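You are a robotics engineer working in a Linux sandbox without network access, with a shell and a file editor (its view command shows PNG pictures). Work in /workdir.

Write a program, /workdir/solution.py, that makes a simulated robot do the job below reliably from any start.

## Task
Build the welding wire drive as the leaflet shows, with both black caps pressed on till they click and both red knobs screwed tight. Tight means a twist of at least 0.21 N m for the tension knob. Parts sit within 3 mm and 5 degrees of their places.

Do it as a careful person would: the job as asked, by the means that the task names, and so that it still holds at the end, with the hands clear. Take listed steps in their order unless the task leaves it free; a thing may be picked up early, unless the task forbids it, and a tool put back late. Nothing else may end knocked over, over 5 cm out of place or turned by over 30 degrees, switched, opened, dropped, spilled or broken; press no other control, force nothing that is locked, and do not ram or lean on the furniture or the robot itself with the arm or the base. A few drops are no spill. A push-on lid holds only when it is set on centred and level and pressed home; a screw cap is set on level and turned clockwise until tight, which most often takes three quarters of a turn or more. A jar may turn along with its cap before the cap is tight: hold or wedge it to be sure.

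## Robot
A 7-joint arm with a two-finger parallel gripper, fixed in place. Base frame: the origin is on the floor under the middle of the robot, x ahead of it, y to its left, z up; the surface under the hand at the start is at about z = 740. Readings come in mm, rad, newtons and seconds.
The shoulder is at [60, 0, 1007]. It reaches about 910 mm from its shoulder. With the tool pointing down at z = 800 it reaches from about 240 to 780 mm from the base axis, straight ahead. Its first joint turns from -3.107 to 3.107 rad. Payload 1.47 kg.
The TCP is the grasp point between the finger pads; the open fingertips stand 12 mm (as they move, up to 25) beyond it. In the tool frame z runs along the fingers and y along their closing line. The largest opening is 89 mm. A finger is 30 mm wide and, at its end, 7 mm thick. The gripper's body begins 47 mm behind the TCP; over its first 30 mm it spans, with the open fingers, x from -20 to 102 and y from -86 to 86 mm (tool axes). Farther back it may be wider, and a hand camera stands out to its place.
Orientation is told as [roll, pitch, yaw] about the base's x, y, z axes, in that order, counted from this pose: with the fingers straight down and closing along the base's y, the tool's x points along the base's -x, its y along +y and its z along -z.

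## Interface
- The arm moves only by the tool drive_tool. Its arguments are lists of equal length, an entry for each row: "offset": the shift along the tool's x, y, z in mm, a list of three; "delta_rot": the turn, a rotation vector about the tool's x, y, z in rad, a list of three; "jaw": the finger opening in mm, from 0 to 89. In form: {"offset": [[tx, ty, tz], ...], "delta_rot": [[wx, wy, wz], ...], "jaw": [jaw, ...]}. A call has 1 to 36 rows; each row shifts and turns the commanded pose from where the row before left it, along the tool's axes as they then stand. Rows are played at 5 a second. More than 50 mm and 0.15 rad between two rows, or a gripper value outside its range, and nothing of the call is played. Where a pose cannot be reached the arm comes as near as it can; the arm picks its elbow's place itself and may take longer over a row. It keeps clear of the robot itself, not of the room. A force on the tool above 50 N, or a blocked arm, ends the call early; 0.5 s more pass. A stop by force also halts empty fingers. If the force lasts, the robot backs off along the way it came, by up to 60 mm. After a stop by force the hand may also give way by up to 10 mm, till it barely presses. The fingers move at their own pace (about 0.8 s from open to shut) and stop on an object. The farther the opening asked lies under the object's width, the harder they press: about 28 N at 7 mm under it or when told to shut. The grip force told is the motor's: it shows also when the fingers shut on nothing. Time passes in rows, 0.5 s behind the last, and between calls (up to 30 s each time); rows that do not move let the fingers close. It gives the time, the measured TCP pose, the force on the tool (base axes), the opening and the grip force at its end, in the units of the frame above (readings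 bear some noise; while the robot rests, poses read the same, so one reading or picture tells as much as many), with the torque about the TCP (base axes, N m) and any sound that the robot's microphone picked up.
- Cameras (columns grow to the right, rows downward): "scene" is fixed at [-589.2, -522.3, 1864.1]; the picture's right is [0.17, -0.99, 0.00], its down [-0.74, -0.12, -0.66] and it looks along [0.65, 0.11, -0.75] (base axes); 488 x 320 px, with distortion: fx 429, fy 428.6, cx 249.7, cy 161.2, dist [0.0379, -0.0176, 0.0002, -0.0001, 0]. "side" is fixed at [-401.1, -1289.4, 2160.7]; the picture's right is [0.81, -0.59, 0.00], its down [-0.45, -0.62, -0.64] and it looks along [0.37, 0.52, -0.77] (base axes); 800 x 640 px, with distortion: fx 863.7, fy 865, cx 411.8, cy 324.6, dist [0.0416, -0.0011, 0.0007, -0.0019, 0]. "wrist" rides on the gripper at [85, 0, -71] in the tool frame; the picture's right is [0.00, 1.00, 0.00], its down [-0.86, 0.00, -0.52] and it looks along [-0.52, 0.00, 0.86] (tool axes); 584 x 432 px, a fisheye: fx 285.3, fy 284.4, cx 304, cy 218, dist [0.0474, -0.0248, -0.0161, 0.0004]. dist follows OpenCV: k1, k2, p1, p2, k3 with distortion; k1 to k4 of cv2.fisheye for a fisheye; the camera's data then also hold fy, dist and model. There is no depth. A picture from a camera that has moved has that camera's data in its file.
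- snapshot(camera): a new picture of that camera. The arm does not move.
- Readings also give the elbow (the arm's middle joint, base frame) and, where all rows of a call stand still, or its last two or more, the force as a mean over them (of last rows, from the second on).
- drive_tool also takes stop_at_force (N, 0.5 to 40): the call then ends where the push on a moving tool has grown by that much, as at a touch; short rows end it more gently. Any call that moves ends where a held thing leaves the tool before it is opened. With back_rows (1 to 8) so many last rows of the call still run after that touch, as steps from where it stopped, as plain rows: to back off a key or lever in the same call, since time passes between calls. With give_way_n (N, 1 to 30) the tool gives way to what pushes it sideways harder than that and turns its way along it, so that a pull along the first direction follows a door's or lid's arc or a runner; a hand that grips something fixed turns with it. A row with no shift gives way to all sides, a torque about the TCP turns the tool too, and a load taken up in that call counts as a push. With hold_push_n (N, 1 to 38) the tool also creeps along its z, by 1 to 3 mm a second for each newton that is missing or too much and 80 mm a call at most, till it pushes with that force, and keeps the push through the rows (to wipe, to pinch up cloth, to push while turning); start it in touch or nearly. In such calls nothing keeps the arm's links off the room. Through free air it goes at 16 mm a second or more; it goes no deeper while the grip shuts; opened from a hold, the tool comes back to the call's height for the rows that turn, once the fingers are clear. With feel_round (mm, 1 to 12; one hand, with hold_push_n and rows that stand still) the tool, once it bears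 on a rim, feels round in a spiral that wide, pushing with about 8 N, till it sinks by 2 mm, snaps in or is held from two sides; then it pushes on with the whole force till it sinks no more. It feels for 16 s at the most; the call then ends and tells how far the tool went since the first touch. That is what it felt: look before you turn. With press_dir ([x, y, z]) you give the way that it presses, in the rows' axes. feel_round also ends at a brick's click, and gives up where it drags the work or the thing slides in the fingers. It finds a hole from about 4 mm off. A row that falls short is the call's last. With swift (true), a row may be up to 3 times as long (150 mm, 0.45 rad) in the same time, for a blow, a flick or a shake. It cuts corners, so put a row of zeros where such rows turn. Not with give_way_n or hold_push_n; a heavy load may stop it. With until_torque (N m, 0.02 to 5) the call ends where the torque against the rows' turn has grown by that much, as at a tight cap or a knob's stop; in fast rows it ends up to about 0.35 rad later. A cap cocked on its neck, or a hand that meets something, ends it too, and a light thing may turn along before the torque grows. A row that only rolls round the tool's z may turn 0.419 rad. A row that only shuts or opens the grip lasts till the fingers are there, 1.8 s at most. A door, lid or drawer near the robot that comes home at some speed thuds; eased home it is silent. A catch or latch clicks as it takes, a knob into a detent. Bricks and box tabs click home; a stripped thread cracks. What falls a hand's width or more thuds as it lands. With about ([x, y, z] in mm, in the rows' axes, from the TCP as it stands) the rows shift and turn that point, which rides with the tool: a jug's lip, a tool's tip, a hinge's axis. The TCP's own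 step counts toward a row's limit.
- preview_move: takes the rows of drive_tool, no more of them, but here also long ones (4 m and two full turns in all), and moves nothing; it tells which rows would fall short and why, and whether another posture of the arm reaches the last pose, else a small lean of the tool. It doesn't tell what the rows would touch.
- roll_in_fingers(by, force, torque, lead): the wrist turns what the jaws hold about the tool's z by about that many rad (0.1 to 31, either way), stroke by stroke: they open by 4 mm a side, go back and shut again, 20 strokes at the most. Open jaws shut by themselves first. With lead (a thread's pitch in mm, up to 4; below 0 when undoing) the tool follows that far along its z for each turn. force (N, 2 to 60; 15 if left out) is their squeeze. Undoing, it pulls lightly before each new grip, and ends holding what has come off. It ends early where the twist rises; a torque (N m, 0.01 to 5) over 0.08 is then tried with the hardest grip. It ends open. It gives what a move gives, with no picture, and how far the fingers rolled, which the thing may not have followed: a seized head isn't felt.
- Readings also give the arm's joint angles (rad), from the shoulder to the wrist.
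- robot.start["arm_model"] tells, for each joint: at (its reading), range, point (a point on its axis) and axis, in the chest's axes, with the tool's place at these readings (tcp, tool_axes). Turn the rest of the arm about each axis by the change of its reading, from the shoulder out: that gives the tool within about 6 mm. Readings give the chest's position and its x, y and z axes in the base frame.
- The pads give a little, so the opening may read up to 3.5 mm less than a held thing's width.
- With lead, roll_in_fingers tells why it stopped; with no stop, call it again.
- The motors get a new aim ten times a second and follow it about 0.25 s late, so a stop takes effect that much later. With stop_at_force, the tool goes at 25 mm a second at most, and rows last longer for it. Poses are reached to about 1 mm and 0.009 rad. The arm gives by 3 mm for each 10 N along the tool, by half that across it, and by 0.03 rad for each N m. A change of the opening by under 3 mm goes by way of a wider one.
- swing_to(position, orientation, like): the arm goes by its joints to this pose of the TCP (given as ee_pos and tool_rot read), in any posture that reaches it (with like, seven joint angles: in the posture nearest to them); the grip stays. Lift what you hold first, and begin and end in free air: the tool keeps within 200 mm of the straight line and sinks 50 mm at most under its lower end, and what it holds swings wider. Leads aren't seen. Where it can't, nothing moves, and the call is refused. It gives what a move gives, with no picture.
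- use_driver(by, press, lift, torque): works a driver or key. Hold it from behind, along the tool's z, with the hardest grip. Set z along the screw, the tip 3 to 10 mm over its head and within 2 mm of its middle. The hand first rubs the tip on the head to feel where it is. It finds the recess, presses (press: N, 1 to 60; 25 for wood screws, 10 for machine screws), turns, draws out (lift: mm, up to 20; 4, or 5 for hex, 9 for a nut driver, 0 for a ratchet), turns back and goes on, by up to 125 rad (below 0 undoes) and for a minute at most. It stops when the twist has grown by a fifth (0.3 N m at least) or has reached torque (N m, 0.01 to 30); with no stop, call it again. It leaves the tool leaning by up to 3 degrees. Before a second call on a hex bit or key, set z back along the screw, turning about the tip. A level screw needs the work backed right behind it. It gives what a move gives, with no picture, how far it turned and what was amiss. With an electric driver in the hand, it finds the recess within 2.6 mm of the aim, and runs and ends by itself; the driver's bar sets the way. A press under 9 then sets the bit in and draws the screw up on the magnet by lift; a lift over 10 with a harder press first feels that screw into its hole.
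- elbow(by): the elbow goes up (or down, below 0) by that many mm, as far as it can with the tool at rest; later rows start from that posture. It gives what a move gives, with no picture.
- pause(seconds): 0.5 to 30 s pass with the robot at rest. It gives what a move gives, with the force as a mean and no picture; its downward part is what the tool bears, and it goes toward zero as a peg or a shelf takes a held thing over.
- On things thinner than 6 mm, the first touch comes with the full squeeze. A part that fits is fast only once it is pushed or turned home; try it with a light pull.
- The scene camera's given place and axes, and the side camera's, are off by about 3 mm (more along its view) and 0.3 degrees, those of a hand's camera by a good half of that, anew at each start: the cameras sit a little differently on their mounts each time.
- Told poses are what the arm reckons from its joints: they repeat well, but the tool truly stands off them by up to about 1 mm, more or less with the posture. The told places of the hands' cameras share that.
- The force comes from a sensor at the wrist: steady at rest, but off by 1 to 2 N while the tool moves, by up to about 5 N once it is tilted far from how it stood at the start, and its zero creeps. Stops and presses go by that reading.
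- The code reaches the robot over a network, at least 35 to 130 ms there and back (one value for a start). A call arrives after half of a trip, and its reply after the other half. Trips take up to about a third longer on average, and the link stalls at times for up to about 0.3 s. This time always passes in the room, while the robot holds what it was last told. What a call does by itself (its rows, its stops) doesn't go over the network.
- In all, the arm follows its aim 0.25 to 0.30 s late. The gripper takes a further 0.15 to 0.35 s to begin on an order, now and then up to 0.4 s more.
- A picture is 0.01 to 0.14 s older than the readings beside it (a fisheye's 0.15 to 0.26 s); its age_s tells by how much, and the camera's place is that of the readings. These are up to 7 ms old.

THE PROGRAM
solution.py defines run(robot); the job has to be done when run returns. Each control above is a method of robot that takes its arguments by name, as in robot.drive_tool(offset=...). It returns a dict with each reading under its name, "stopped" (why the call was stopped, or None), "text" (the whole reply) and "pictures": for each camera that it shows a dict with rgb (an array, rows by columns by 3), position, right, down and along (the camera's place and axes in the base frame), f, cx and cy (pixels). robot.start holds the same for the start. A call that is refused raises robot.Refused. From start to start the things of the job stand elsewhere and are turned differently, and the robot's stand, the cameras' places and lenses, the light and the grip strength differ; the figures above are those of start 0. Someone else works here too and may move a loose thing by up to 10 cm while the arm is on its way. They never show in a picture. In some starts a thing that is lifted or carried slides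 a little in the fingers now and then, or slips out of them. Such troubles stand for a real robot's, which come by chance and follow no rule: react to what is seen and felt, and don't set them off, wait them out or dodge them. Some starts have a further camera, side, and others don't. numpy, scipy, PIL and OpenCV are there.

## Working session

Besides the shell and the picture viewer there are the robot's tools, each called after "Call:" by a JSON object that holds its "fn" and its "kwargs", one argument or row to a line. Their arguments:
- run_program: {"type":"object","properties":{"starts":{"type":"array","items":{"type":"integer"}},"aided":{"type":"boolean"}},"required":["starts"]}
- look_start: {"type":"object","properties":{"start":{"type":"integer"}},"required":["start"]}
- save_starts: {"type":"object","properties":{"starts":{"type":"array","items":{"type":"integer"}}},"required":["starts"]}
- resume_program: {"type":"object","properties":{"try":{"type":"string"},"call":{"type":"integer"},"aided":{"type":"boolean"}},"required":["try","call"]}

Start 0 reads:
time: 0.0
ee_pos: [423.0, -187.3, 1023.0]
tool_rot: [0.0, 0.0, 0.0]
contact_force: [0.0, 0.0, 0.0]
ft_torque: [0.0, 0.0, 0.0]
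grip_width: 88.8
gripper_force: 0.2
joint angles: [-0.77, -0.243, 0.264, 2.124, 0.066, 1.253, 2.608]
elbow: [54.1, 25.1, 1304.0]
chest position: [-0.2, -0.1, 1007.1]
chest axes: [[1.0, 0.0, 0.0], [0.0, 1.0, 0.0], [0.0, 0.0, 1.0]]
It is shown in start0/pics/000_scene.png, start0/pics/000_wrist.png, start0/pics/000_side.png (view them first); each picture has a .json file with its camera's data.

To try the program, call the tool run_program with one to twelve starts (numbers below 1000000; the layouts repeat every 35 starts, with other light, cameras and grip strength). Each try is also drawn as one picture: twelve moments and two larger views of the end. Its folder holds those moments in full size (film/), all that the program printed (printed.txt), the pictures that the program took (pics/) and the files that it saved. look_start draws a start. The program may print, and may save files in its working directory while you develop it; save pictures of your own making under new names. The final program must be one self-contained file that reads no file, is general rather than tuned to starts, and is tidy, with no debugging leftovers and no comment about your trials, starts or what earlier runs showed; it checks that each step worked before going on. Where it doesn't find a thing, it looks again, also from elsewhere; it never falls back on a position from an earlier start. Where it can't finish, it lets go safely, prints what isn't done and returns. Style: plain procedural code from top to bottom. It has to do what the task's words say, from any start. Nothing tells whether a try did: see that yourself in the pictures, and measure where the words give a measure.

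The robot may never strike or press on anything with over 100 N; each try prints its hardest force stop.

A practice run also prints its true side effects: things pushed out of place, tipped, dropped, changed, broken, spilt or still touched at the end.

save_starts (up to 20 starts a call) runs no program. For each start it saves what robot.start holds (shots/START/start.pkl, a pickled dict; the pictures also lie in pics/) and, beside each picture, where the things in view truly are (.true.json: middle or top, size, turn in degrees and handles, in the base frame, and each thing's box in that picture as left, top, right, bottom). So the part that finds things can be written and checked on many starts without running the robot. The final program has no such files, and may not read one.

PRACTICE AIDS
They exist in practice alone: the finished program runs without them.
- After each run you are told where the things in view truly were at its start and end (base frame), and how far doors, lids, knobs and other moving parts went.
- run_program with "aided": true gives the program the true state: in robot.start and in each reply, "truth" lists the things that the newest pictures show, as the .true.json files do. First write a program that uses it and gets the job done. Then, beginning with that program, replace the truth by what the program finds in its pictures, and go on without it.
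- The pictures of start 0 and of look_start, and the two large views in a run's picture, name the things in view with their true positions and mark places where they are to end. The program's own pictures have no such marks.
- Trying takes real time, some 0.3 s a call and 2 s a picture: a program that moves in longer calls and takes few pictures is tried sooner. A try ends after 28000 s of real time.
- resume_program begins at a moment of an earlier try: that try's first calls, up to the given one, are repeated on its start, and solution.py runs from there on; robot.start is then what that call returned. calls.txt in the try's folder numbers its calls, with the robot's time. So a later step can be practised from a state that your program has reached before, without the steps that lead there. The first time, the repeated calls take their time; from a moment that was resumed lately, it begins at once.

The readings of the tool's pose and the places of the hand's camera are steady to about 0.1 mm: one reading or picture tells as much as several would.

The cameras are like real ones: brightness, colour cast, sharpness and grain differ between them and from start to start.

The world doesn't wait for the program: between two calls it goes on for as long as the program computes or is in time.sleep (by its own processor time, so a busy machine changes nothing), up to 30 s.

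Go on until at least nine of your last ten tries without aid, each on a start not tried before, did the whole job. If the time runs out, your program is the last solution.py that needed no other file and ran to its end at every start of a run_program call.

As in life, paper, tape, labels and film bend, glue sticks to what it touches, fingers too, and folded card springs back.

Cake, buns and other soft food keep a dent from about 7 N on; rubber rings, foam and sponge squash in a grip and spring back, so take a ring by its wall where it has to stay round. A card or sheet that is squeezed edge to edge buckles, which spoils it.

```bash
cd /workdir; ls -laR . | head -60; cat start0/pics/*.json; nproc; free -g; python3 -V
```

```text
.:
total 16
drwxr-xr-x  4 agent agent 4096 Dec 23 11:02 .
drwxr-xr-x 22 root  root  4096 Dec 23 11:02 ..
drwxr-xr-x  2 agent agent 4096 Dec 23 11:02 pics
drwxr-xr-x  3 agent agent 4096 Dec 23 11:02 start0

./pics:
total 8
drwxr-xr-x 2 agent agent 4096 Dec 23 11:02 .
drwxr-xr-x 4 agent agent 4096 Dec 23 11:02 ..

./start0:
total 12
drwxr-xr-x 3 agent agent 4096 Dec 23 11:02 .
drwxr-xr-x 4 agent agent 4096 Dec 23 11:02 ..
drwxr-xr-x 2 agent agent 4096 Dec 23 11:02 pics

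./start0/pics:
total 1164
drwxr-xr-x 2 agent agent   4096 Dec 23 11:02 .
drwxr-xr-x 3 agent agent   4096 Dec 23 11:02 ..
-rw-r--r-- 1 agent agent    275 Jan  1  1970 000_scene.json
-rw-r--r-- 1 agent agent 243046 Jan  1  1970 000_scene.png
-rw-r--r-- 1 agent agent    274 Jan  1  1970 000_side.json
-rw-r--r-- 1 agent agent 583178 Jan  1  1970 000_side.png
-rw-r--r-- 1 agent agent    273 Jan  1  1970 000_wrist.json
-rw-r--r-- 1 agent agent 339401 Jan  1  1970 000_wrist.png
{"position": [-589.2, -522.3, 1864.1], "right": [0.1651, -0.9863, 0.0], "down": [-0.7397, -0.1238, -0.6615], "along": [0.6524, 0.1092, -0.75], "f": 429.0, "cx": 249.7, "cy": 161.2, "fy": 428.6, "dist": [0.0379, -0.0176, 0.0002, -0.0001, 0], "model": "radial", "age_s": 0.044}{"position": [-401.1, -1289.4, 2160.7], "right": [0.81, -0.5864, 0.0], "down": [-0.4518, -0.624, -0.6375], "along": [0.3739, 0.5164, -0.7704], "f": 863.7, "cx": 411.8, "cy": 324.6, "fy": 865.0, "dist": [0.0416, -0.0011, 0.0007, -0.0019, 0], "model": "radial", "age_s": 0.02}{"position": [338.0, -186.2, 1093.2], "right": [0.0005, 1.0, -0.0001], "down": [0.8555, -0.0003, 0.5179], "along": [0.5179, -0.0003, -0.8555], "f": 285.3, "cx": 304.0, "cy": 218.0, "fy": 284.4, "dist": [0.0474, -0.0248, -0.0161, 0.0004], "model": "fisheye", "age_s": 0.202}2
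               total        used        free      shared  buff/cache   available
Mem:               3           0           3           0           0           3
Swap:              0           0           0
Python 3.13.15
```

View /workdir/start0/pics/000_scene.png

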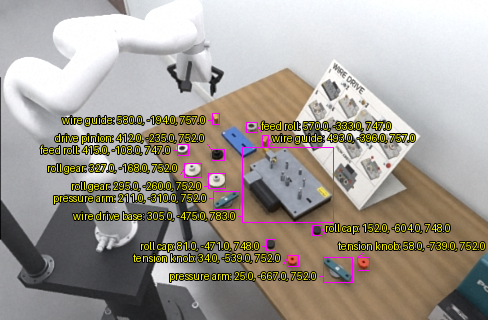

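View /workdir/start0/pics/000_wrist.png

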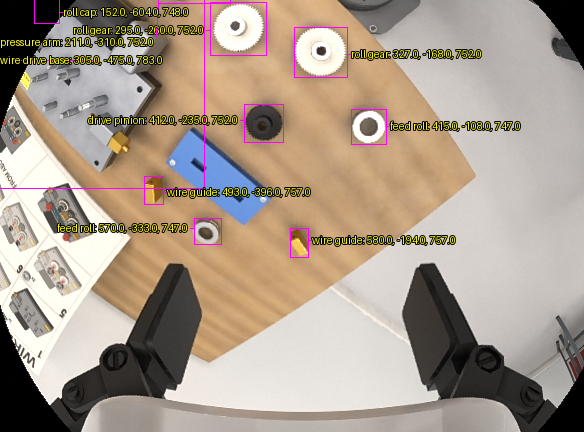

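View /workdir/start0/pics/000_side.png

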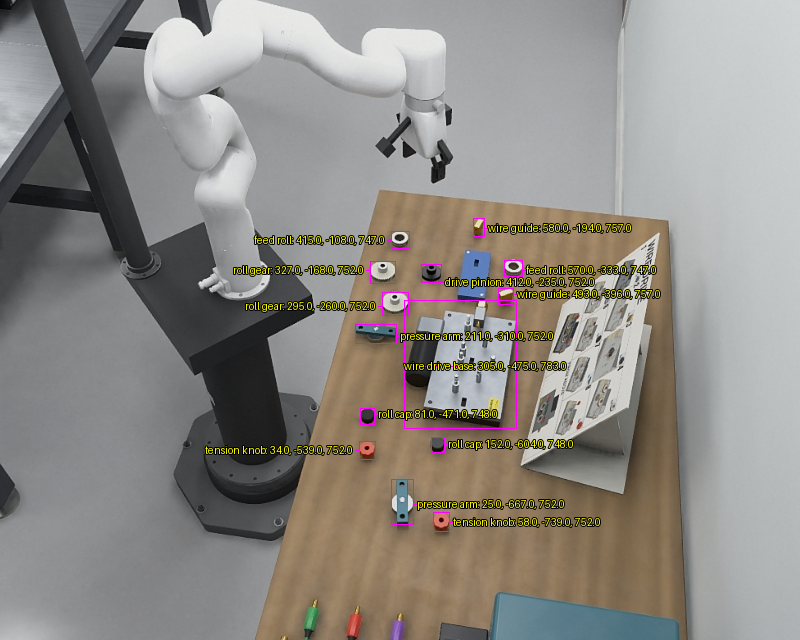

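Call:
{"fn": "save_starts", "kwargs": {
  "starts": [0,1,2,3,4,5,6,7,8,9,10,11,12,13,14,15,16,17,18,19]
}}

```text
shots/0: start.pkl, pics/000_scene.true.json, pics/000_wrist.true.json, pics/000_side.true.json
shots/1: start.pkl, pics/000_scene.true.json, pics/000_wrist.true.json, pics/000_side.true.json
shots/2: start.pkl, pics/000_scene.true.json, pics/000_wrist.true.json, pics/000_side.true.json
shots/3: start.pkl, pics/000_scene.true.json, pics/000_wrist.true.json, pics/000_side.true.json
shots/4: start.pkl, pics/000_scene.true.json, pics/000_wrist.true.json, pics/000_side.true.json
shots/5: start.pkl, pics/000_scene.true.json, pics/000_wrist.true.json, pics/000_side.true.json
shots/6: start.pkl, pics/000_scene.true.json, pics/000_wrist.true.json, pics/000_side.true.json
shots/7: start.pkl, pics/000_scene.true.json, pics/000_wrist.true.json, pics/000_side.true.json
shots/8: start.pkl, pics/000_scene.true.json, pics/000_wrist.true.json, pics/000_side.true.json
shots/9: start.pkl, pics/000_scene.true.json, pics/000_wrist.true.json, pics/000_side.true.json
shots/10: start.pkl, pics/000_scene.true.json, pics/000_wrist.true.json, pics/000_side.true.json
shots/11: start.pkl, pics/000_scene.true.json, pics/000_wrist.true.json, pics/000_side.true.json
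shots/12: start.pkl, pics/000_scene.true.json, pics/000_wrist.true.json, pics/000_side.true.json
shots/13: start.pkl, pics/000_scene.true.json, pics/000_wrist.true.json, pics/000_side.true.json
shots/14: start.pkl, pics/000_scene.true.json, pics/000_wrist.true.json, pics/000_side.true.json
shots/15: start.pkl, pics/000_scene.true.json, pics/000_wrist.true.json, pics/000_side.true.json
shots/16: start.pkl, pics/000_scene.true.json, pics/000_wrist.true.json, pics/000_side.true.json
shots/17: start.pkl, pics/000_scene.true.json, pics/000_wrist.true.json, pics/000_side.true.json
shots/18: start.pkl, pics/000_scene.true.json, pics/000_wrist.true.json, pics/000_side.true.json
shots/19: start.pkl, pics/000_scene.true.json, pics/000_wrist.true.json, pics/000_side.true.json
```

```bash
cd /workdir; ls -R shots | head -30; cat shots/0/pics/*side*.true.json; pip list 2>/dev/null
```

```text
shots:
0
1
10
11
12
13
14
15
16
17
18
19
2
3
4
5
6
7
8
9

shots/0:
pics
start.pkl

shots/0/pics:
000_scene.json
000_scene.png
000_scene.true.json
{"time_s": 0.0, "things": [{"name": "wire drive base", "centre": [305.0, -475.0, 783.0], "size": [275.0, 202.0, 86.0], "yaw": 43.0, "tilt": 0, "foot_top_z": [740.0, 826.0], "box": [404, 300, 516, 428]}, {"name": "drive pinion", "centre": [412.0, -235.0, 752.0], "size": [43.0, 43.0, 24.0], "yaw": 31.0, "tilt": 0, "foot_top_z": [740.0, 764.0], "box": [421, 264, 441, 282]}, {"name": "wire guide", "centre": [493.0, -396.0, 757.0], "size": [30.0, 14.0, 34.0], "yaw": -10.0, "tilt": 0, "foot_top_z": [740.0, 774.0], "box": [498, 288, 513, 304]}, {"name": "roll gear", "centre": [295.0, -260.0, 752.0], "size": [55.0, 55.0, 25.0], "yaw": -72.0, "tilt": 0, "foot_top_z": [740.0, 765.0], "box": [382, 292, 408, 315]}, {"name": "feed roll", "centre": [415.0, -108.0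, 747.0], "size": [40.0, 40.0, 14.0], "yaw": 59.0, "tilt": 0, "foot_top_z": [740.0, 754.0], "box": [391, 231, 409, 248]}, {"name": "pressure arm", "centre": [211.0, -310.0, 752.0], "size": [86.0, 40.0, 25.0], "yaw": 136.0, "tilt": 0, "foot_top_z": [740.0, 765.0], "box": [355, 324, 396, 343]}, {"name": "wire guide", "centre": [580.0, -194.0, 757.0], "size": [30.0, 14.0, 34.0], "yaw": 29.0, "tilt": 0, "foot_top_z": [740.0, 774.0], "box": [473, 218, 484, 236]}, {"name": "roll gear", "centre": [327.0, -168.0, 752.0], "size": [55.0, 55.0, 25.0], "yaw": 47.0, "tilt": 0, "foot_top_z": [740.0, 765.0], "box": [370, 261, 395, 283]}, {"name": "feed roll", "centre": [570.0, -333.0, 747.0], "size": [40.0, 40.0, 14.0], "yaw": -129.0, "tilt": 0, "foot_top_z": [740.0, 754.0], "box": [504, 260, 522, 276]}, {"name": "pressure arm", "centre": [25.0, -667.0, 752.0], "size": [86.0, 40.0, 25.0], "yaw": 55.0, "tilt": 0, "foot_top_z": [740.0, 765.0], "box": [391, 479, 413, 524]}, {"name": "roll cap", "centre": [152.0, -604.0, 748.0], "size": [27.0, 27.0, 16.0], "yaw": -85.0, "tilt": 0, "foot_top_z": [740.0, 756.0], "box": [431, 437, 444, 452]}, {"name": "tension knob", "centre": [58.0, -739.0, 752.0], "size": [30.0, 30.0, 24.0], "yaw": 74.0, "tilt": 0, "foot_top_z": [740.0, 764.0], "box": [433, 512, 449, 531]}, {"name": "roll cap", "centre": [81.0, -471.0, 748.0], "size": [27.0, 27.0, 16.0], "yaw": -106.0, "tilt": 0, "foot_top_z": [740.0, 756.0], "box": [360, 408, 374, 424]}, {"name": "tension knob", "centre": [34.0, -539.0, 752.0], "size": [30.0, 30.0, 24.0], "yaw": 44.0, "tilt": 0, "foot_top_z": [740.0, 764.0], "box": [359, 441, 375, 459]}]}
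```

Call:
{"fn": "save_starts", "kwargs": {
  "starts": [20,21,22,23,24,25,26,27,28,29,30,31,32,33,34]
}}

```text
shots/20: start.pkl, pics/000_scene.true.json, pics/000_wrist.true.json, pics/000_side.true.json
shots/21: start.pkl, pics/000_scene.true.json, pics/000_wrist.true.json, pics/000_side.true.json
shots/22: start.pkl, pics/000_scene.true.json, pics/000_wrist.true.json, pics/000_side.true.json
shots/23: start.pkl, pics/000_scene.true.json, pics/000_wrist.true.json, pics/000_side.true.json
shots/24: start.pkl, pics/000_scene.true.json, pics/000_wrist.true.json, pics/000_side.true.json
shots/25: start.pkl, pics/000_scene.true.json, pics/000_wrist.true.json, pics/000_side.true.json
shots/26: start.pkl, pics/000_scene.true.json, pics/000_wrist.true.json, pics/000_side.true.json
shots/27: start.pkl, pics/000_scene.true.json, pics/000_wrist.true.json, pics/000_side.true.json
shots/28: start.pkl, pics/000_scene.true.json, pics/000_wrist.true.json, pics/000_side.true.json
shots/29: start.pkl, pics/000_scene.true.json, pics/000_wrist.true.json, pics/000_side.true.json
shots/30: start.pkl, pics/000_scene.true.json, pics/000_wrist.true.json, pics/000_side.true.json
shots/31: start.pkl, pics/000_scene.true.json, pics/000_wrist.true.json, pics/000_side.true.json
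shots/32: start.pkl, pics/000_scene.true.json, pics/000_wrist.true.json, pics/000_side.true.json
shots/33: start.pkl, pics/000_scene.true.json, pics/000_wrist.true.json, pics/000_side.true.json
shots/34: start.pkl, pics/000_scene.true.json, pics/000_wrist.true.json, pics/000_side.true.json
```

```bash
cd /workdir; python3 -c "
import pickle,json,glob,numpy as np,cv2,scipy
print(cv2.__version__,scipy.__version__,np.__version__)
d=pickle.load(open('shots/0/start.pkl','rb'))
for k,v in d.items():
    if k!='pictures': print(k,v)
for k,v in d['pictures'].items(): print(k,{a:(b if a!='rgb' else b.shape) for a,b in v.items()})
for s in range(35):
    d=pickle.load(open(f'shots/{s}/start.pkl','rb'))
    t=json.load(open(f'shots/{s}/pics/000_scene.true.json'))['things']
    b=[x for x in t if 'base' in x['name']]
    print(s,d['ee_pos'],d['tool_rot'],list(d['pictures']),len(t),[(x['centre'],x['yaw'],x['size'],x['foot_top_z']) for x in b])
"; python3 -c "import torch"; python3 -c "import sklearn"; python3 -c "import matplotlib"; python3 -c "import numba"; which gcc
```

```text
4.12.0 1.16.1 2.3.5
stopped None
text time: 0.0
ee_pos: [423.0, -187.3, 1023.0]
tool_rot: [0.0, 0.0, 0.0]
contact_force: [0.0, 0.0, 0.0]
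ft_torque: [0.0, 0.0, 0.0]
grip_width: 88.8
gripper_force: 0.2
joint angles: [-0.77, -0.243, 0.264, 2.124, 0.066, 1.253, 2.608]
elbow: [54.1, 25.1, 1304.0]
chest position: [-0.2, -0.1, 1007.1]
chest axes: [[1.0, 0.0, 0.0], [0.0, 1.0, 0.0], [0.0, 0.0, 1.0]]
time 0.0
ee_pos [423.0, -187.3, 1023.0]
tool_rot [0.0, 0.0, 0.0]
contact_force [0.0, 0.0, 0.0]
ft_torque [0.0, 0.0, 0.0]
grip_width 88.8
gripper_force 0.2
joint angles [-0.77, -0.243, 0.264, 2.124, 0.066, 1.253, 2.608]
elbow [54.1, 25.1, 1304.0]
chest position [-0.2, -0.1, 1007.1]
chest axes [[1.0, 0.0, 0.0], [0.0, 1.0, 0.0], [0.0, 0.0, 1.0]]
arm_model {'at': [-0.76934, -0.24295, 0.26389, 2.12459, 0.06615, 1.25262, 2.60787], 'range': [[-3.05433, 3.05433], [-2.02458, 2.05949], [-3.05433, 3.05433], [-0.05236, 3.15905], [-3.05433, 3.05433], [-1.65806, 3.10669], [-3.05433, 3.05433]], 'point': [[60.0, 0.0, 0.0], [60.0, 0.0, 0.0], [9.4, 49.0, 284.4], [54.2, 24.6, 296.6], [357.7, -148.7, 262.8], [357.7, -148.7, 262.8], [423.2, -187.4, 165.8]], 'axis': [[0.0, 0.0, 1.0], [0.6957, 0.7183, 0.0], [-0.1728, 0.1673, 0.9706], [0.4898, 0.8696, -0.0627], [0.8177, -0.4831, -0.313], [0.5087, 0.8609, 0.0], [-0.0001, 0.0001, -1.0]], 'slides': [False, False, False, False, False, False, False], 'tcp': [423.2, -187.4, 16.0], 'tool_axes': [[-1.0, 0.0, 0.0001], [0.0, 1.0, 0.0001], [-0.0001, 0.0001, -1.0]]}
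scene {'position': array([-589.2, -522.3, 1864.1]), 'right': array([ 0.1651, -0.9863,  0.    ]), 'down': array([-0.7397, -0.1238, -0.6615]), 'along': array([ 0.6524,  0.1092, -0.75  ]), 'f': 429.0, 'cx': 249.7, 'cy': 161.2, 'fy': 428.6, 'dist': array([ 0.0379, -0.0176,  0.0002, -0.0001,  0.    ]), 'model': 'radial', 'age_s': 0.044, 'rgb': (320, 488, 3)}
wrist {'position': array([ 338. , -186.2, 1093.2]), 'right': array([ 5.e-04,  1.e+00, -1.e-04]), 'down': array([ 8.555e-01, -3.000e-04,  5.179e-01]), 'along': array([ 5.179e-01, -3.000e-04, -8.555e-01]), 'f': 285.3, 'cx': 304.0, 'cy': 218.0, 'fy': 284.4, 'dist': array([ 0.0474, -0.0248, -0.0161,  0.0004]), 'model': 'fisheye', 'age_s': 0.202, 'rgb': (432, 584, 3)}
side {'position': array([ -401.1, -1289.4,  2160.7]), 'right': array([ 0.81  , -0.5864,  0.    ]), 'down': array([-0.4518, -0.624 , -0.6375]), 'along': array([ 0.3739,  0.5164, -0.7704]), 'f': 863.7, 'cx': 411.8, 'cy': 324.6, 'fy': 865.0, 'dist': array([ 0.0416, -0.0011,  0.0007, -0.0019,  0.    ]), 'model': 'radial', 'age_s': 0.02, 'rgb': (640, 800, 3)}
0 [423.0, -187.3, 1023.0] [0.0, 0.0, 0.0] ['scene', 'wrist', 'side'] 14 [([305.0, -475.0, 783.0], 43.0, [275.0, 202.0, 86.0], [740.0, 826.0])]
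1 [453.2, -93.1, 1019.3] [0.0, -0.002, 0.0] ['scene', 'wrist', 'side'] 16 [([429.0, 482.0, 783.0], -44.0, [275.0, 202.0, 86.0], [740.0, 826.0])]
2 [245.3, -371.7, 1046.7] [0.003, 0.0, -0.002] ['scene', 'wrist', 'side'] 14 [([450.0, -451.0, 783.0], -131.0, [275.0, 202.0, 86.0], [740.0, 826.0])]
3 [378.4, 223.2, 1096.4] [0.0, -0.001, 0.0] ['scene', 'wrist', 'side'] 14 [([564.0, 256.0, 783.0], 136.0, [275.0, 202.0, 86.0], [740.0, 826.0])]
4 [523.1, -33.8, 1031.2] [0.0, 0.0, 0.0] ['scene', 'wrist', 'side'] 15 [([532.0, -24.0, 783.0], 176.0, [275.0, 202.0, 86.0], [740.0, 826.0])]
5 [456.7, 76.6, 1013.8] [-0.002, -0.002, 0.0] ['scene', 'wrist', 'side'] 14 [([469.0, 244.0, 783.0], -33.0, [275.0, 202.0, 86.0], [740.0, 826.0])]
6 [470.4, -175.6, 992.0] [0.0, 0.0, 0.002] ['scene', 'wrist', 'side'] 15 [([586.0, -115.0, 783.0], -78.0, [275.0, 202.0, 86.0], [740.0, 826.0])]
7 [411.3, -340.4, 1068.6] [0.0, 0.002, 0.0] ['scene', 'wrist', 'side'] 16 [([581.0, -78.0, 783.0], -88.0, [275.0, 202.0, 86.0], [740.0, 826.0])]
8 [423.2, 325.9, 1020.0] [0.0, 0.0, 0.0] ['scene', 'wrist', 'side'] 15 [([446.0, 349.0, 783.0], 54.0, [275.0, 202.0, 86.0], [740.0, 826.0])]
9 [109.5, 428.7, 1081.9] [-0.002, -0.002, -0.002] ['scene', 'wrist', 'side'] 14 [([421.0, 351.0, 783.0], -37.0, [275.0, 202.0, 86.0], [740.0, 826.0])]
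10 [436.6, -186.5, 1005.0] [0.0, 0.0, 0.0] ['scene', 'wrist', 'side'] 15 [([398.0, -88.0, 783.0], 89.0, [275.0, 202.0, 86.0], [740.0, 826.0])]
11 [60.2, 448.5, 1099.0] [0.0, 0.0, 0.0] ['scene', 'wrist', 'side'] 14 [([365.0, 421.0, 783.0], -51.0, [275.0, 202.0, 86.0], [740.0, 826.0])]
12 [399.7, 69.4, 1062.3] [0.002, -0.002, -0.002] ['scene', 'wrist', 'side'] 14 [([388.0, 281.0, 783.0], 46.0, [275.0, 202.0, 86.0], [740.0, 826.0])]
13 [348.4, -336.4, 1067.4] [0.0, 0.0, 0.0] ['scene', 'wrist', 'side'] 16 [([507.0, -49.0, 783.0], 88.0, [275.0, 202.0, 86.0], [740.0, 826.0])]
14 [371.6, 84.1, 1076.2] [0.0, 0.002, 0.002] ['scene', 'wrist', 'side'] 14 [([521.0, 330.0, 783.0], -53.0, [275.0, 202.0, 86.0], [740.0, 826.0])]
15 [418.2, -332.3, 1045.3] [0.0, 0.0, 0.0] ['scene', 'wrist', 'side'] 15 [([307.0, -423.0, 783.0], -135.0, [275.0, 202.0, 86.0], [740.0, 826.0])]
16 [446.5, 265.8, 1084.9] [0.0, 0.0, 0.0] ['scene', 'wrist', 'side'] 15 [([595.0, 217.0, 783.0], -32.0, [275.0, 202.0, 86.0], [740.0, 826.0])]
17 [272.9, 323.8, 1095.0] [0.0, 0.0, 0.0] ['scene', 'wrist', 'side'] 14 [([429.0, 309.0, 783.0], 45.0, [275.0, 202.0, 86.0], [740.0, 826.0])]
18 [409.3, 307.2, 1056.1] [0.0, -0.003, 0.002] ['scene', 'wrist', 'side'] 15 [([356.0, 413.0, 783.0], -54.0, [275.0, 202.0, 86.0], [740.0, 826.0])]
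19 [461.5, 70.0, 1050.8] [0.0, -0.002, 0.0] ['scene', 'wrist', 'side'] 15 [([491.0, 7.0, 783.0], 27.0, [275.0, 202.0, 86.0], [740.0, 826.0])]
20 [232.9, 452.4, 1064.4] [0.0, 0.0, 0.0] ['scene', 'wrist', 'side'] 14 [([446.0, 335.0, 783.0], 142.0, [275.0, 202.0, 86.0], [740.0, 826.0])]
21 [494.4, 65.2, 1007.7] [0.0, -0.001, 0.0] ['scene', 'wrist', 'side'] 16 [([361.0, 398.0, 783.0], -131.0, [275.0, 202.0, 86.0], [740.0, 826.0])]
22 [367.3, 135.0, 1095.3] [0.0, 0.0, 0.001] ['scene', 'wrist', 'side'] 14 [([516.0, 229.0, 783.0], 149.0, [275.0, 202.0, 86.0], [740.0, 826.0])]
23 [368.0, -324.7, 1096.0] [0.0, 0.0, 0.0] ['scene', 'wrist', 'side'] 16 [([622.0, 34.0, 783.0], -93.0, [275.0, 202.0, 86.0], [740.0, 826.0])]
24 [339.2, -244.5, 998.5] [0.002, -0.002, 0.0] ['scene', 'wrist', 'side'] 15 [([304.0, -371.0, 783.0], -129.0, [275.0, 202.0, 86.0], [740.0, 826.0])]
25 [452.8, 95.6, 1013.2] [0.0, 0.0, 0.0] ['scene', 'wrist', 'side'] 16 [([450.0, 478.0, 783.0], -43.0, [275.0, 202.0, 86.0], [740.0, 826.0])]
26 [369.2, -76.2, 1080.5] [0.0, 0.0, 0.002] ['scene', 'wrist', 'side'] 14 [([567.0, 238.0, 783.0], -44.0, [275.0, 202.0, 86.0], [740.0, 826.0])]
27 [387.8, 153.0, 1077.0] [0.002, 0.002, 0.0] ['scene', 'wrist', 'side'] 14 [([392.0, 416.0, 783.0], -43.0, [275.0, 202.0, 86.0], [740.0, 826.0])]
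28 [377.5, 267.2, 1094.1] [-0.002, 0.002, 0.002] ['scene', 'wrist', 'side'] 15 [([452.0, 292.0, 783.0], -42.0, [275.0, 202.0, 86.0], [740.0, 826.0])]
29 [232.4, -371.7, 1010.1] [0.0, 0.0, 0.0] ['scene', 'wrist', 'side'] 14 [([400.0, -486.0, 783.0], -131.0, [275.0, 202.0, 86.0], [740.0, 826.0])]
30 [317.9, -306.8, 1009.5] [0.002, 0.002, 0.0] ['scene', 'wrist', 'side'] 16 [([588.0, -37.0, 783.0], -94.0, [275.0, 202.0, 86.0], [740.0, 826.0])]
31 [18.0, 464.7, 1056.2] [0.0, 0.0, 0.0] ['scene', 'wrist', 'side'] 14 [([457.0, 475.0, 783.0], -46.0, [275.0, 202.0, 86.0], [740.0, 826.0])]
32 [419.5, 322.8, 1069.9] [0.0, 0.0, 0.0] ['scene', 'wrist', 'side'] 15 [([377.0, 386.0, 783.0], 145.0, [275.0, 202.0, 86.0], [740.0, 826.0])]
33 [439.7, 303.1, 992.4] [0.0, 0.0, 0.0] ['scene', 'wrist', 'side'] 14 [([650.0, 65.0, 783.0], -94.0, [275.0, 202.0, 86.0], [740.0, 826.0])]
34 [12.9, -496.5, 1101.6] [0.0, 0.0, 0.0] ['scene', 'wrist', 'side'] 16 [([368.0, -354.0, 783.0], -137.0, [275.0, 202.0, 86.0], [740.0, 826.0])]Traceback (most recent call last):
  File "<string>", line 1, in <module>
    import torch
ModuleNotFoundError: No module named 'torch'
Traceback (most recent call last):
  File "<string>", line 1, in <module>
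    import sklearn
ModuleNotFoundError: No module named 'sklearn'
Traceback (most recent call last):
  File "<string>", line 1, in <module>
    import matplotlib
ModuleNotFoundError: No module named 'matplotlib'
Traceback (most recent call last):
  File "<string>", line 1, in <module>
    import numba
ModuleNotFoundError: No module named 'numba'
which: no gcc in (/usr/local/sbin:/usr/local/bin:/usr/sbin:/usr/bin:/sbin:/bin)
```

```bash
cd /workdir; mkdir -p v; python3 -c "
import pickle,json,glob,numpy as np,cv2,collections
for s in range(35):
    t=json.load(open(f'shots/{s}/pics/000_side.true.json'))['things']
    c=collections.Counter((x['name'],tuple(x['size']),x['tilt']) for x in t)
    print(s,[ (k,v) for k,v in c.items() if s==0 or k not in c0 or c0[k]!=v])
    if s==0:c0=c
ims=[cv2.imread(f'shots/{s}/pics/000_scene.png') for s in range(35)]
print(set(i.shape for i in ims))
for k in range(3):
    ii=(ims+[ims[0]])[k*12:k*12+12]
    cv2.imwrite(f'v/sc{k}.png',np.vstack([np.hstack(ii[r*3:r*3+3]) for r in range(4)]))
"
```

```text
0 [(('wire drive base', (275.0, 202.0, 86.0), 0), 1), (('drive pinion', (43.0, 43.0, 24.0), 0), 1), (('wire guide', (30.0, 14.0, 34.0), 0), 2), (('roll gear', (55.0, 55.0, 25.0), 0), 2), (('feed roll', (40.0, 40.0, 14.0), 0), 2), (('pressure arm', (86.0, 40.0, 25.0), 0), 2), (('roll cap', (27.0, 27.0, 16.0), 0), 2), (('tension knob', (30.0, 30.0, 24.0), 0), 2)]
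1 [(('green plug', (18.0, 18.0, 64.0), 90), 1), (('black plug', (18.0, 18.0, 66.0), 90), 1)]
2 []
3 []
4 [(('leaflet', (420.0, 193.0, 265.0), 0), 1)]
5 []
6 [(('leaflet', (420.0, 193.0, 265.0), 0), 1)]
7 [(('green plug', (18.0, 18.0, 64.0), 90), 1), (('red plug', (18.0, 18.0, 64.0), 90), 1)]
8 [(('leaflet', (420.0, 193.0, 265.0), 0), 1)]
9 []
10 [(('leaflet', (420.0, 193.0, 265.0), 0), 1)]
11 [(('wire guide', (30.0, 14.0, 34.0), 90), 1), (('wire guide', (30.0, 14.0, 34.0), 0), 1)]
12 []
13 [(('wire guide', (30.0, 14.0, 34.0), 90), 1), (('wire guide', (30.0, 14.0, 34.0), 0), 1), (('green plug', (18.0, 18.0, 64.0), 90), 1), (('red plug', (18.0, 18.0, 64.0), 90), 1)]
14 []
15 [(('leaflet', (420.0, 193.0, 265.0), 0), 1)]
16 [(('leaflet', (420.0, 193.0, 265.0), 0), 1)]
17 []
18 [(('leaflet', (420.0, 193.0, 265.0), 0), 1)]
19 [(('leaflet', (420.0, 193.0, 265.0), 0), 1)]
20 []
21 [(('green plug', (18.0, 18.0, 64.0), 90), 1), (('red plug', (18.0, 18.0, 64.0), 90), 1)]
22 []
23 [(('green plug', (18.0, 18.0, 64.0), 90), 1), (('red plug', (18.0, 18.0, 64.0), 90), 1)]
24 [(('wire guide', (30.0, 14.0, 34.0), 0), 1), (('wire guide', (30.0, 14.0, 34.0), 90), 1), (('leaflet', (420.0, 193.0, 265.0), 0), 1)]
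25 [(('green plug', (18.0, 18.0, 64.0), 90), 1), (('red plug', (18.0, 18.0, 64.0), 90), 1)]
26 []
27 []
28 [(('leaflet', (420.0, 193.0, 265.0), 0), 1)]
29 []
30 [(('green plug', (18.0, 18.0, 64.0), 90), 1), (('red plug', (18.0, 18.0, 64.0), 90), 1)]
31 []
32 [(('leaflet', (420.0, 193.0, 265.0), 0), 1)]
33 []
34 [(('green plug', (18.0, 18.0, 64.0), 90), 1), (('red plug', (18.0, 18.0, 64.0), 90), 1)]
{(320, 488, 3)}
```

View /workdir/v/sc0.png

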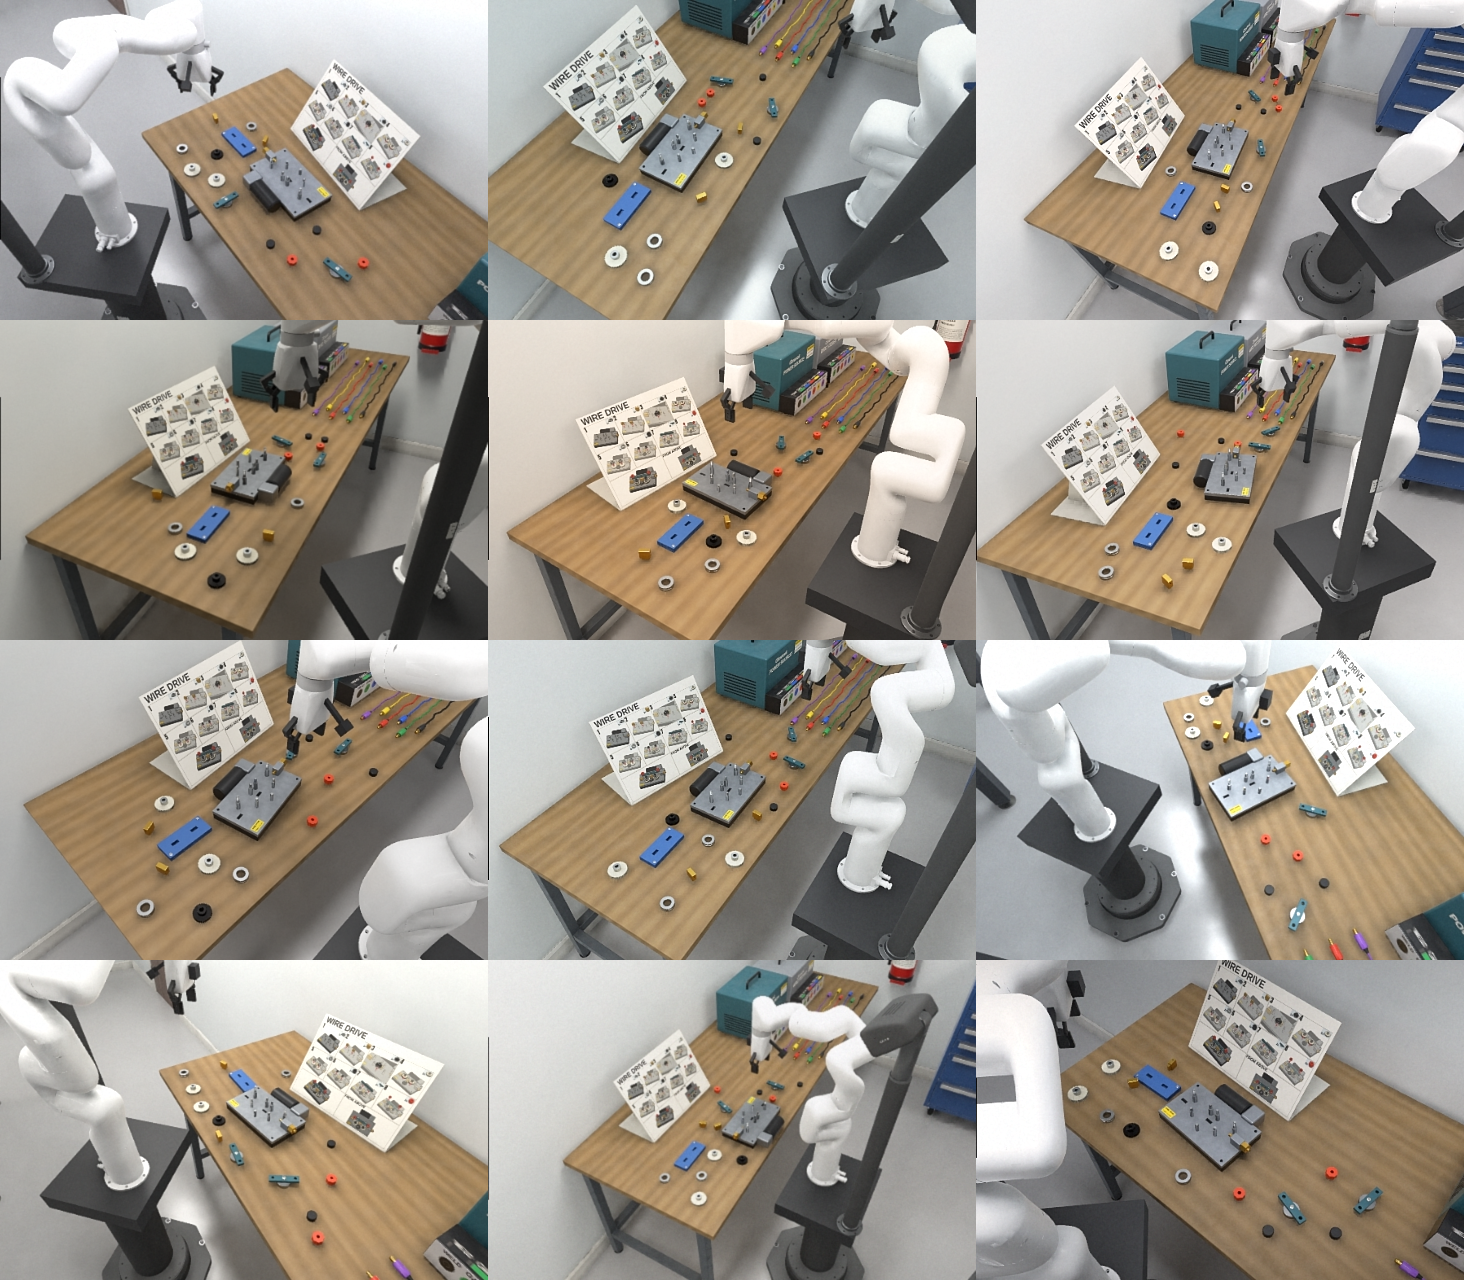

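```bash
cd /workdir; python3 -c "
import pickle,json,glob,numpy as np,cv2,collections
for s in range(35):
    t=json.load(open(f'shots/{s}/pics/000_side.true.json'))['things']
    b=t[0]; c=np.array(b['centre']);
    r=[np.hypot(*x['centre'][:2]) for x in t if x['name'] not in ('leaflet',) and 'plug' not in x['name']]
    P=np.array([x['centre'][:2] for x in t[1:] if x['name'] not in ('leaflet',) and 'plug' not in x['name']])
    D=np.linalg.norm(P[:,None]-P[None],axis=2)+np.eye(len(P))*1e3
    az=np.degrees(np.arctan2(P[:,1],P[:,0]))
    print(s,b['centre'],b['yaw'],round(min(r)),round(max(r)),round(D.min()),az.min().round(),az.max().round(),[(x['centre'],x['yaw']) for x in t if x['name']=='leaflet'], [x for x in t if x['name']=='wire guide' and x['tilt']])
"
```

```text
0 [305.0, -475.0, 783.0] 43.0 368 741 79 -88.0 -15.0 [] []
1 [429.0, 482.0, 783.0] -44.0 446 793 56 10.0 86.0 [] []
2 [450.0, -451.0, 783.0] -131.0 472 765 71 -83.0 0.0 [] []
3 [564.0, 256.0, 783.0] 136.0 428 809 64 -6.0 68.0 [] []
4 [532.0, -24.0, 783.0] 176.0 411 685 75 -47.0 40.0 [([831.0, 26.0, 873.0], -100.0)] []
5 [469.0, 244.0, 783.0] -33.0 424 860 77 -4.0 82.0 [] []
6 [586.0, -115.0, 783.0] -78.0 423 771 88 -49.0 32.0 [([852.0, -192.0, 873.0], -84.0)] []
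7 [581.0, -78.0, 783.0] -88.0 411 815 75 -42.0 39.0 [] []
8 [446.0, 349.0, 783.0] 54.0 501 771 75 -1.0 79.0 [([662.0, 631.0, 873.0], -48.0)] []
9 [421.0, 351.0, 783.0] -37.0 340 746 64 -6.0 88.0 [] []
10 [398.0, -88.0, 783.0] 89.0 376 693 65 -52.0 39.0 [([815.0, -22.0, 873.0], -92.0)] []
11 [365.0, 421.0, 783.0] -51.0 372 719 79 8.0 94.0 [] [{'name': 'wire guide', 'centre': [239.0, 651.0, 755.0], 'size': [30.0, 14.0, 34.0], 'yaw': -129.0, 'tilt': 90, 'foot_top_z': [740.0, 770.0], 'box': [235, 391, 261, 415]}]
12 [388.0, 281.0, 783.0] 46.0 379 732 73 1.0 86.0 [] []
13 [507.0, -49.0, 783.0] 88.0 314 675 66 -49.0 51.0 [] [{'name': 'wire guide', 'centre': [434.0, 257.0, 755.0], 'size': [30.0, 14.0, 34.0], 'yaw': -126.0, 'tilt': 90, 'foot_top_z': [740.0, 770.0], 'box': [377, 284, 391, 300]}]
14 [521.0, 330.0, 783.0] -53.0 400 798 60 -1.0 77.0 [] []
15 [307.0, -423.0, 783.0] -135.0 362 786 81 -91.0 -8.0 [([557.0, -604.0, 873.0], -143.0)] []
16 [595.0, 217.0, 783.0] -32.0 426 894 67 -8.0 67.0 [([739.0, 489.0, 873.0], -50.0)] []
17 [429.0, 309.0, 783.0] 45.0 381 796 60 0.0 85.0 [] []
18 [356.0, 413.0, 783.0] -54.0 362 821 70 5.0 91.0 [([572.0, 579.0, 873.0], -38.0)] []
19 [491.0, 7.0, 783.0] 27.0 421 754 72 -42.0 50.0 [([800.0, 36.0, 873.0], -93.0)] []
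20 [446.0, 335.0, 783.0] 142.0 379 795 73 8.0 80.0 [] []
21 [361.0, 398.0, 783.0] -131.0 340 723 57 -7.0 82.0 [] []
22 [516.0, 229.0, 783.0] 149.0 363 791 90 -9.0 69.0 [] []
23 [622.0, 34.0, 783.0] -93.0 470 844 68 -37.0 38.0 [] []
24 [304.0, -371.0, 783.0] -129.0 309 681 56 -99.0 10.0 [([402.0, -625.0, 873.0], -133.0)] [{'name': 'wire guide', 'centre': [516.0, -306.0, 747.0], 'size': [30.0, 14.0, 34.0], 'yaw': 50.0, 'tilt': 90, 'foot_top_z': [740.0, 754.0], 'box': [406, 234, 423, 249]}]
25 [450.0, 478.0, 783.0] -43.0 453 813 62 6.0 90.0 [] []
26 [567.0, 238.0, 783.0] -44.0 414 873 61 -4.0 62.0 [] []
27 [392.0, 416.0, 783.0] -43.0 406 742 63 14.0 91.0 [] []
28 [452.0, 292.0, 783.0] -42.0 358 770 58 -8.0 82.0 [([682.0, 397.0, 873.0], -44.0)] []
29 [400.0, -486.0, 783.0] -131.0 423 843 86 -77.0 -12.0 [] []
30 [588.0, -37.0, 783.0] -94.0 398 734 70 -42.0 40.0 [] []
31 [457.0, 475.0, 783.0] -46.0 468 835 64 13.0 89.0 [] []
32 [377.0, 386.0, 783.0] 145.0 331 807 77 17.0 91.0 [([558.0, 571.0, 873.0], -46.0)] []
33 [650.0, 65.0, 783.0] -94.0 461 922 76 -33.0 44.0 [] []
34 [368.0, -354.0, 783.0] -137.0 343 741 82 -83.0 -4.0 [] []
```

Call:
{"fn": "look_start", "kwargs": {
  "start": 4
}}

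```text
time: 0.0
ee_pos: [523.1, -33.8, 1031.2]
tool_rot: [0.0, 0.0, 0.0]
contact_force: [0.0, 0.0, 0.0]
ft_torque: [0.0, 0.0, 0.0]
grip_width: 88.9
gripper_force: 0.0
joint angles: [1.623, -0.665, -1.321, 1.869, -0.644, 1.487, -2.712]
elbow: [120.1, -168.1, 1245.9]
chest position: [-0.0, -0.2, 1007.0]
chest axes: [[1.0, 0.0004, 0.0], [-0.0004, 1.0, 0.0], [0.0, 0.0, 1.0]]
pictures: runs/003_start4/pics/000_scene.png, runs/003_start4/pics/000_wrist.png, runs/003_start4/pics/000_side.png
```

```bash
cd /workdir; python3 -c "
import pickle,json,glob,numpy as np,cv2,collections
for s in range(35):
    d=pickle.load(open(f'shots/{s}/start.pkl','rb'))
    t=json.load(open(f'shots/{s}/pics/000_side.true.json'))['things']
    far=sorted([(round(np.hypot(x['centre'][0]-60,x['centre'][1])),x['name']) for x in t if x['name'] not in ('leaflet',) and 'plug' not in x['name']])[-3:]
    w=d['pictures']['wrist']
    print(s,d['chest position'],d['chest axes'][0],d['arm_model']['point'][0],far, w['f'],w['rgb'].shape,w['model'])
"
```

```text
0 [-0.2, -0.1, 1007.1] [1.0, 0.0, 0.0] [60.0, 0.0, 0.0] [(611, 'roll cap'), (668, 'pressure arm'), (739, 'tension knob')] 285.3 (432, 584, 3) fisheye
1 [0.1, -0.1, 1007.0] [1.0, 0.0, 0.0] [60.0, 0.0, 0.0] [(680, 'pressure arm'), (709, 'roll gear'), (767, 'drive pinion')] 285.3 (432, 584, 3) fisheye
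2 [0.0, -0.1, 1007.2] [1.0, -0.0002, 0.0] [60.0, 0.0, 0.0] [(690, 'roll cap'), (704, 'pressure arm'), (715, 'feed roll')] 285.3 (432, 584, 3) fisheye
3 [-0.1, -0.1, 1006.9] [1.0, 0.0, 0.0] [60.0, 0.0, 0.0] [(708, 'pressure arm'), (721, 'roll cap'), (767, 'wire guide')] 285.3 (432, 584, 3) fisheye
4 [-0.0, -0.2, 1007.0] [1.0, 0.0004, 0.0] [60.0, 0.0, 0.0] [(609, 'tension knob'), (628, 'roll cap'), (628, 'wire guide')] 285.3 (432, 584, 3) fisheye
5 [0.0, -0.0, 1007.0] [1.0, 0.0, 0.0] [60.0, 0.0, 0.0] [(718, 'feed roll'), (731, 'feed roll'), (804, 'tension knob')] 285.3 (432, 584, 3) fisheye
6 [-0.1, 0.0, 1006.8] [1.0, 0.0, 0.0] [60.0, 0.0, 0.0] [(658, 'pressure arm'), (691, 'roll gear'), (722, 'roll cap')] 285.3 (432, 584, 3) fisheye
7 [0.1, -0.2, 1007.1] [1.0, 0.0004, 0.0] [60.0, 0.0, 0.0] [(671, 'pressure arm'), (704, 'roll gear'), (761, 'roll cap')] 285.3 (432, 584, 3) fisheye
8 [0.0, 0.0, 1007.0] [1.0, 0.0, 0.0] [60.0, 0.0, 0.0] [(687, 'pressure arm'), (711, 'roll cap'), (721, 'feed roll')] 285.3 (432, 584, 3) fisheye
9 [-0.0, -0.0, 1007.0] [1.0, 0.0, 0.0] [60.0, 0.0, 0.0] [(602, 'wire guide'), (632, 'roll cap'), (714, 'feed roll')] 285.3 (432, 584, 3) fisheye
10 [-0.2, 0.0, 1007.0] [1.0, 0.0004, 0.0] [60.0, 0.0, 0.0] [(538, 'wire guide'), (609, 'feed roll'), (636, 'tension knob')] 285.3 (432, 584, 3) fisheye
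11 [0.1, 0.0, 1006.8] [1.0, 0.0, 0.0] [60.0, 0.0, 0.0] [(661, 'pressure arm'), (669, 'roll gear'), (675, 'wire guide')] 285.3 (432, 584, 3) fisheye
12 [-0.1, -0.0, 1007.1] [1.0, 0.0, 0.0] [60.0, 0.0, 0.0] [(599, 'tension knob'), (640, 'drive pinion'), (722, 'feed roll')] 285.3 (432, 584, 3) fisheye
13 [0.0, 0.1, 1007.2] [1.0, 0.0004, 0.0] [60.0, 0.0, 0.0] [(578, 'tension knob'), (600, 'roll gear'), (625, 'roll cap')] 285.3 (432, 584, 3) fisheye
14 [0.1, -0.1, 1006.9] [1.0, 0.0, 0.0] [60.0, 0.0, 0.0] [(681, 'drive pinion'), (740, 'feed roll'), (740, 'roll cap')] 285.3 (432, 584, 3) fisheye
15 [0.2, -0.0, 1007.0] [1.0, 0.0, 0.0] [60.0, 0.0, 0.0] [(626, 'tension knob'), (669, 'tension knob'), (770, 'roll cap')] 285.3 (432, 584, 3) fisheye
16 [-0.0, 0.0, 1007.1] [1.0, 0.0, 0.0] [60.0, 0.0, 0.0] [(769, 'roll gear'), (824, 'roll cap'), (836, 'tension knob')] 285.3 (432, 584, 3) fisheye
17 [0.1, 0.1, 1007.2] [1.0, 0.0, 0.0] [60.0, 0.0, 0.0] [(571, 'tension knob'), (611, 'pressure arm'), (739, 'roll cap')] 285.3 (432, 584, 3) fisheye
18 [0.1, 0.1, 1007.0] [1.0, 0.0, 0.0] [60.0, 0.0, 0.0] [(692, 'drive pinion'), (731, 'feed roll'), (807, 'wire guide')] 285.3 (432, 584, 3) fisheye
19 [0.0, 0.1, 1006.8] [1.0, 0.0004, 0.0] [60.0, 0.0, 0.0] [(670, 'drive pinion'), (697, 'tension knob'), (699, 'roll gear')] 285.3 (432, 584, 3) fisheye
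20 [-0.0, 0.1, 1007.0] [1.0, 0.0, 0.0] [60.0, 0.0, 0.0] [(681, 'feed roll'), (715, 'roll cap'), (772, 'roll gear')] 285.3 (432, 584, 3) fisheye
21 [-0.1, 0.1, 1007.0] [1.0, 0.0, 0.0] [60.0, 0.0, 0.0] [(571, 'feed roll'), (613, 'wire guide'), (705, 'drive pinion')] 285.3 (432, 584, 3) fisheye
22 [-0.1, 0.1, 1007.0] [1.0, 0.0, 0.0] [60.0, 0.0, 0.0] [(650, 'tension knob'), (718, 'tension knob'), (732, 'pressure arm')] 285.3 (432, 584, 3) fisheye
23 [0.1, 0.0, 1006.9] [1.0, 0.0, 0.0] [60.0, 0.0, 0.0] [(590, 'drive pinion'), (667, 'feed roll'), (790, 'wire guide')] 285.3 (432, 584, 3) fisheye
24 [0.0, 0.0, 1006.9] [1.0, -0.0002, 0.0] [60.0, 0.0, 0.0] [(567, 'tension knob'), (572, 'tension knob'), (628, 'feed roll')] 285.3 (432, 584, 3) fisheye
25 [-0.1, 0.0, 1006.9] [1.0, 0.0, 0.0] [60.0, 0.0, 0.0] [(730, 'drive pinion'), (772, 'roll gear'), (791, 'roll gear')] 285.3 (432, 584, 3) fisheye
26 [-0.1, 0.2, 1007.1] [1.0, 0.0, 0.0] [60.0, 0.0, 0.0] [(674, 'roll cap'), (700, 'roll cap'), (813, 'pressure arm')] 285.3 (432, 584, 3) fisheye
27 [-0.1, -0.0, 1006.9] [1.0, 0.0, 0.0] [60.0, 0.0, 0.0] [(652, 'tension knob'), (669, 'pressure arm'), (718, 'drive pinion')] 285.3 (432, 584, 3) fisheye
28 [0.0, 0.1, 1007.0] [1.0, 0.0, 0.0] [60.0, 0.0, 0.0] [(609, 'roll cap'), (690, 'tension knob'), (739, 'drive pinion')] 285.3 (432, 584, 3) fisheye
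29 [0.0, 0.0, 1007.2] [1.0, 0.0, 0.0] [60.0, 0.0, 0.0] [(735, 'roll cap'), (789, 'feed roll'), (815, 'tension knob')] 285.3 (432, 584, 3) fisheye
30 [-0.0, -0.1, 1006.9] [1.0, 0.0004, 0.0] [60.0, 0.0, 0.0] [(591, 'roll gear'), (671, 'drive pinion'), (683, 'roll cap')] 285.3 (432, 584, 3) fisheye
31 [-0.1, 0.0, 1007.1] [1.0, 0.0, 0.0] [60.0, 0.0, 0.0] [(703, 'pressure arm'), (760, 'pressure arm'), (820, 'drive pinion')] 285.3 (432, 584, 3) fisheye
32 [-0.1, 0.0, 1007.1] [1.0, 0.0, 0.0] [60.0, 0.0, 0.0] [(696, 'pressure arm'), (712, 'roll gear'), (785, 'roll gear')] 285.3 (432, 584, 3) fisheye
33 [-0.0, -0.1, 1007.2] [1.0, 0.0004, 0.0] [60.0, 0.0, 0.0] [(594, 'wire drive base'), (728, 'tension knob'), (873, 'roll gear')] 285.3 (432, 584, 3) fisheye
34 [-0.1, 0.1, 1007.0] [1.0, -0.0002, 0.0] [60.0, 0.0, 0.0] [(633, 'roll cap'), (658, 'feed roll'), (728, 'tension knob')] 285.3 (432, 584, 3) fisheye
```

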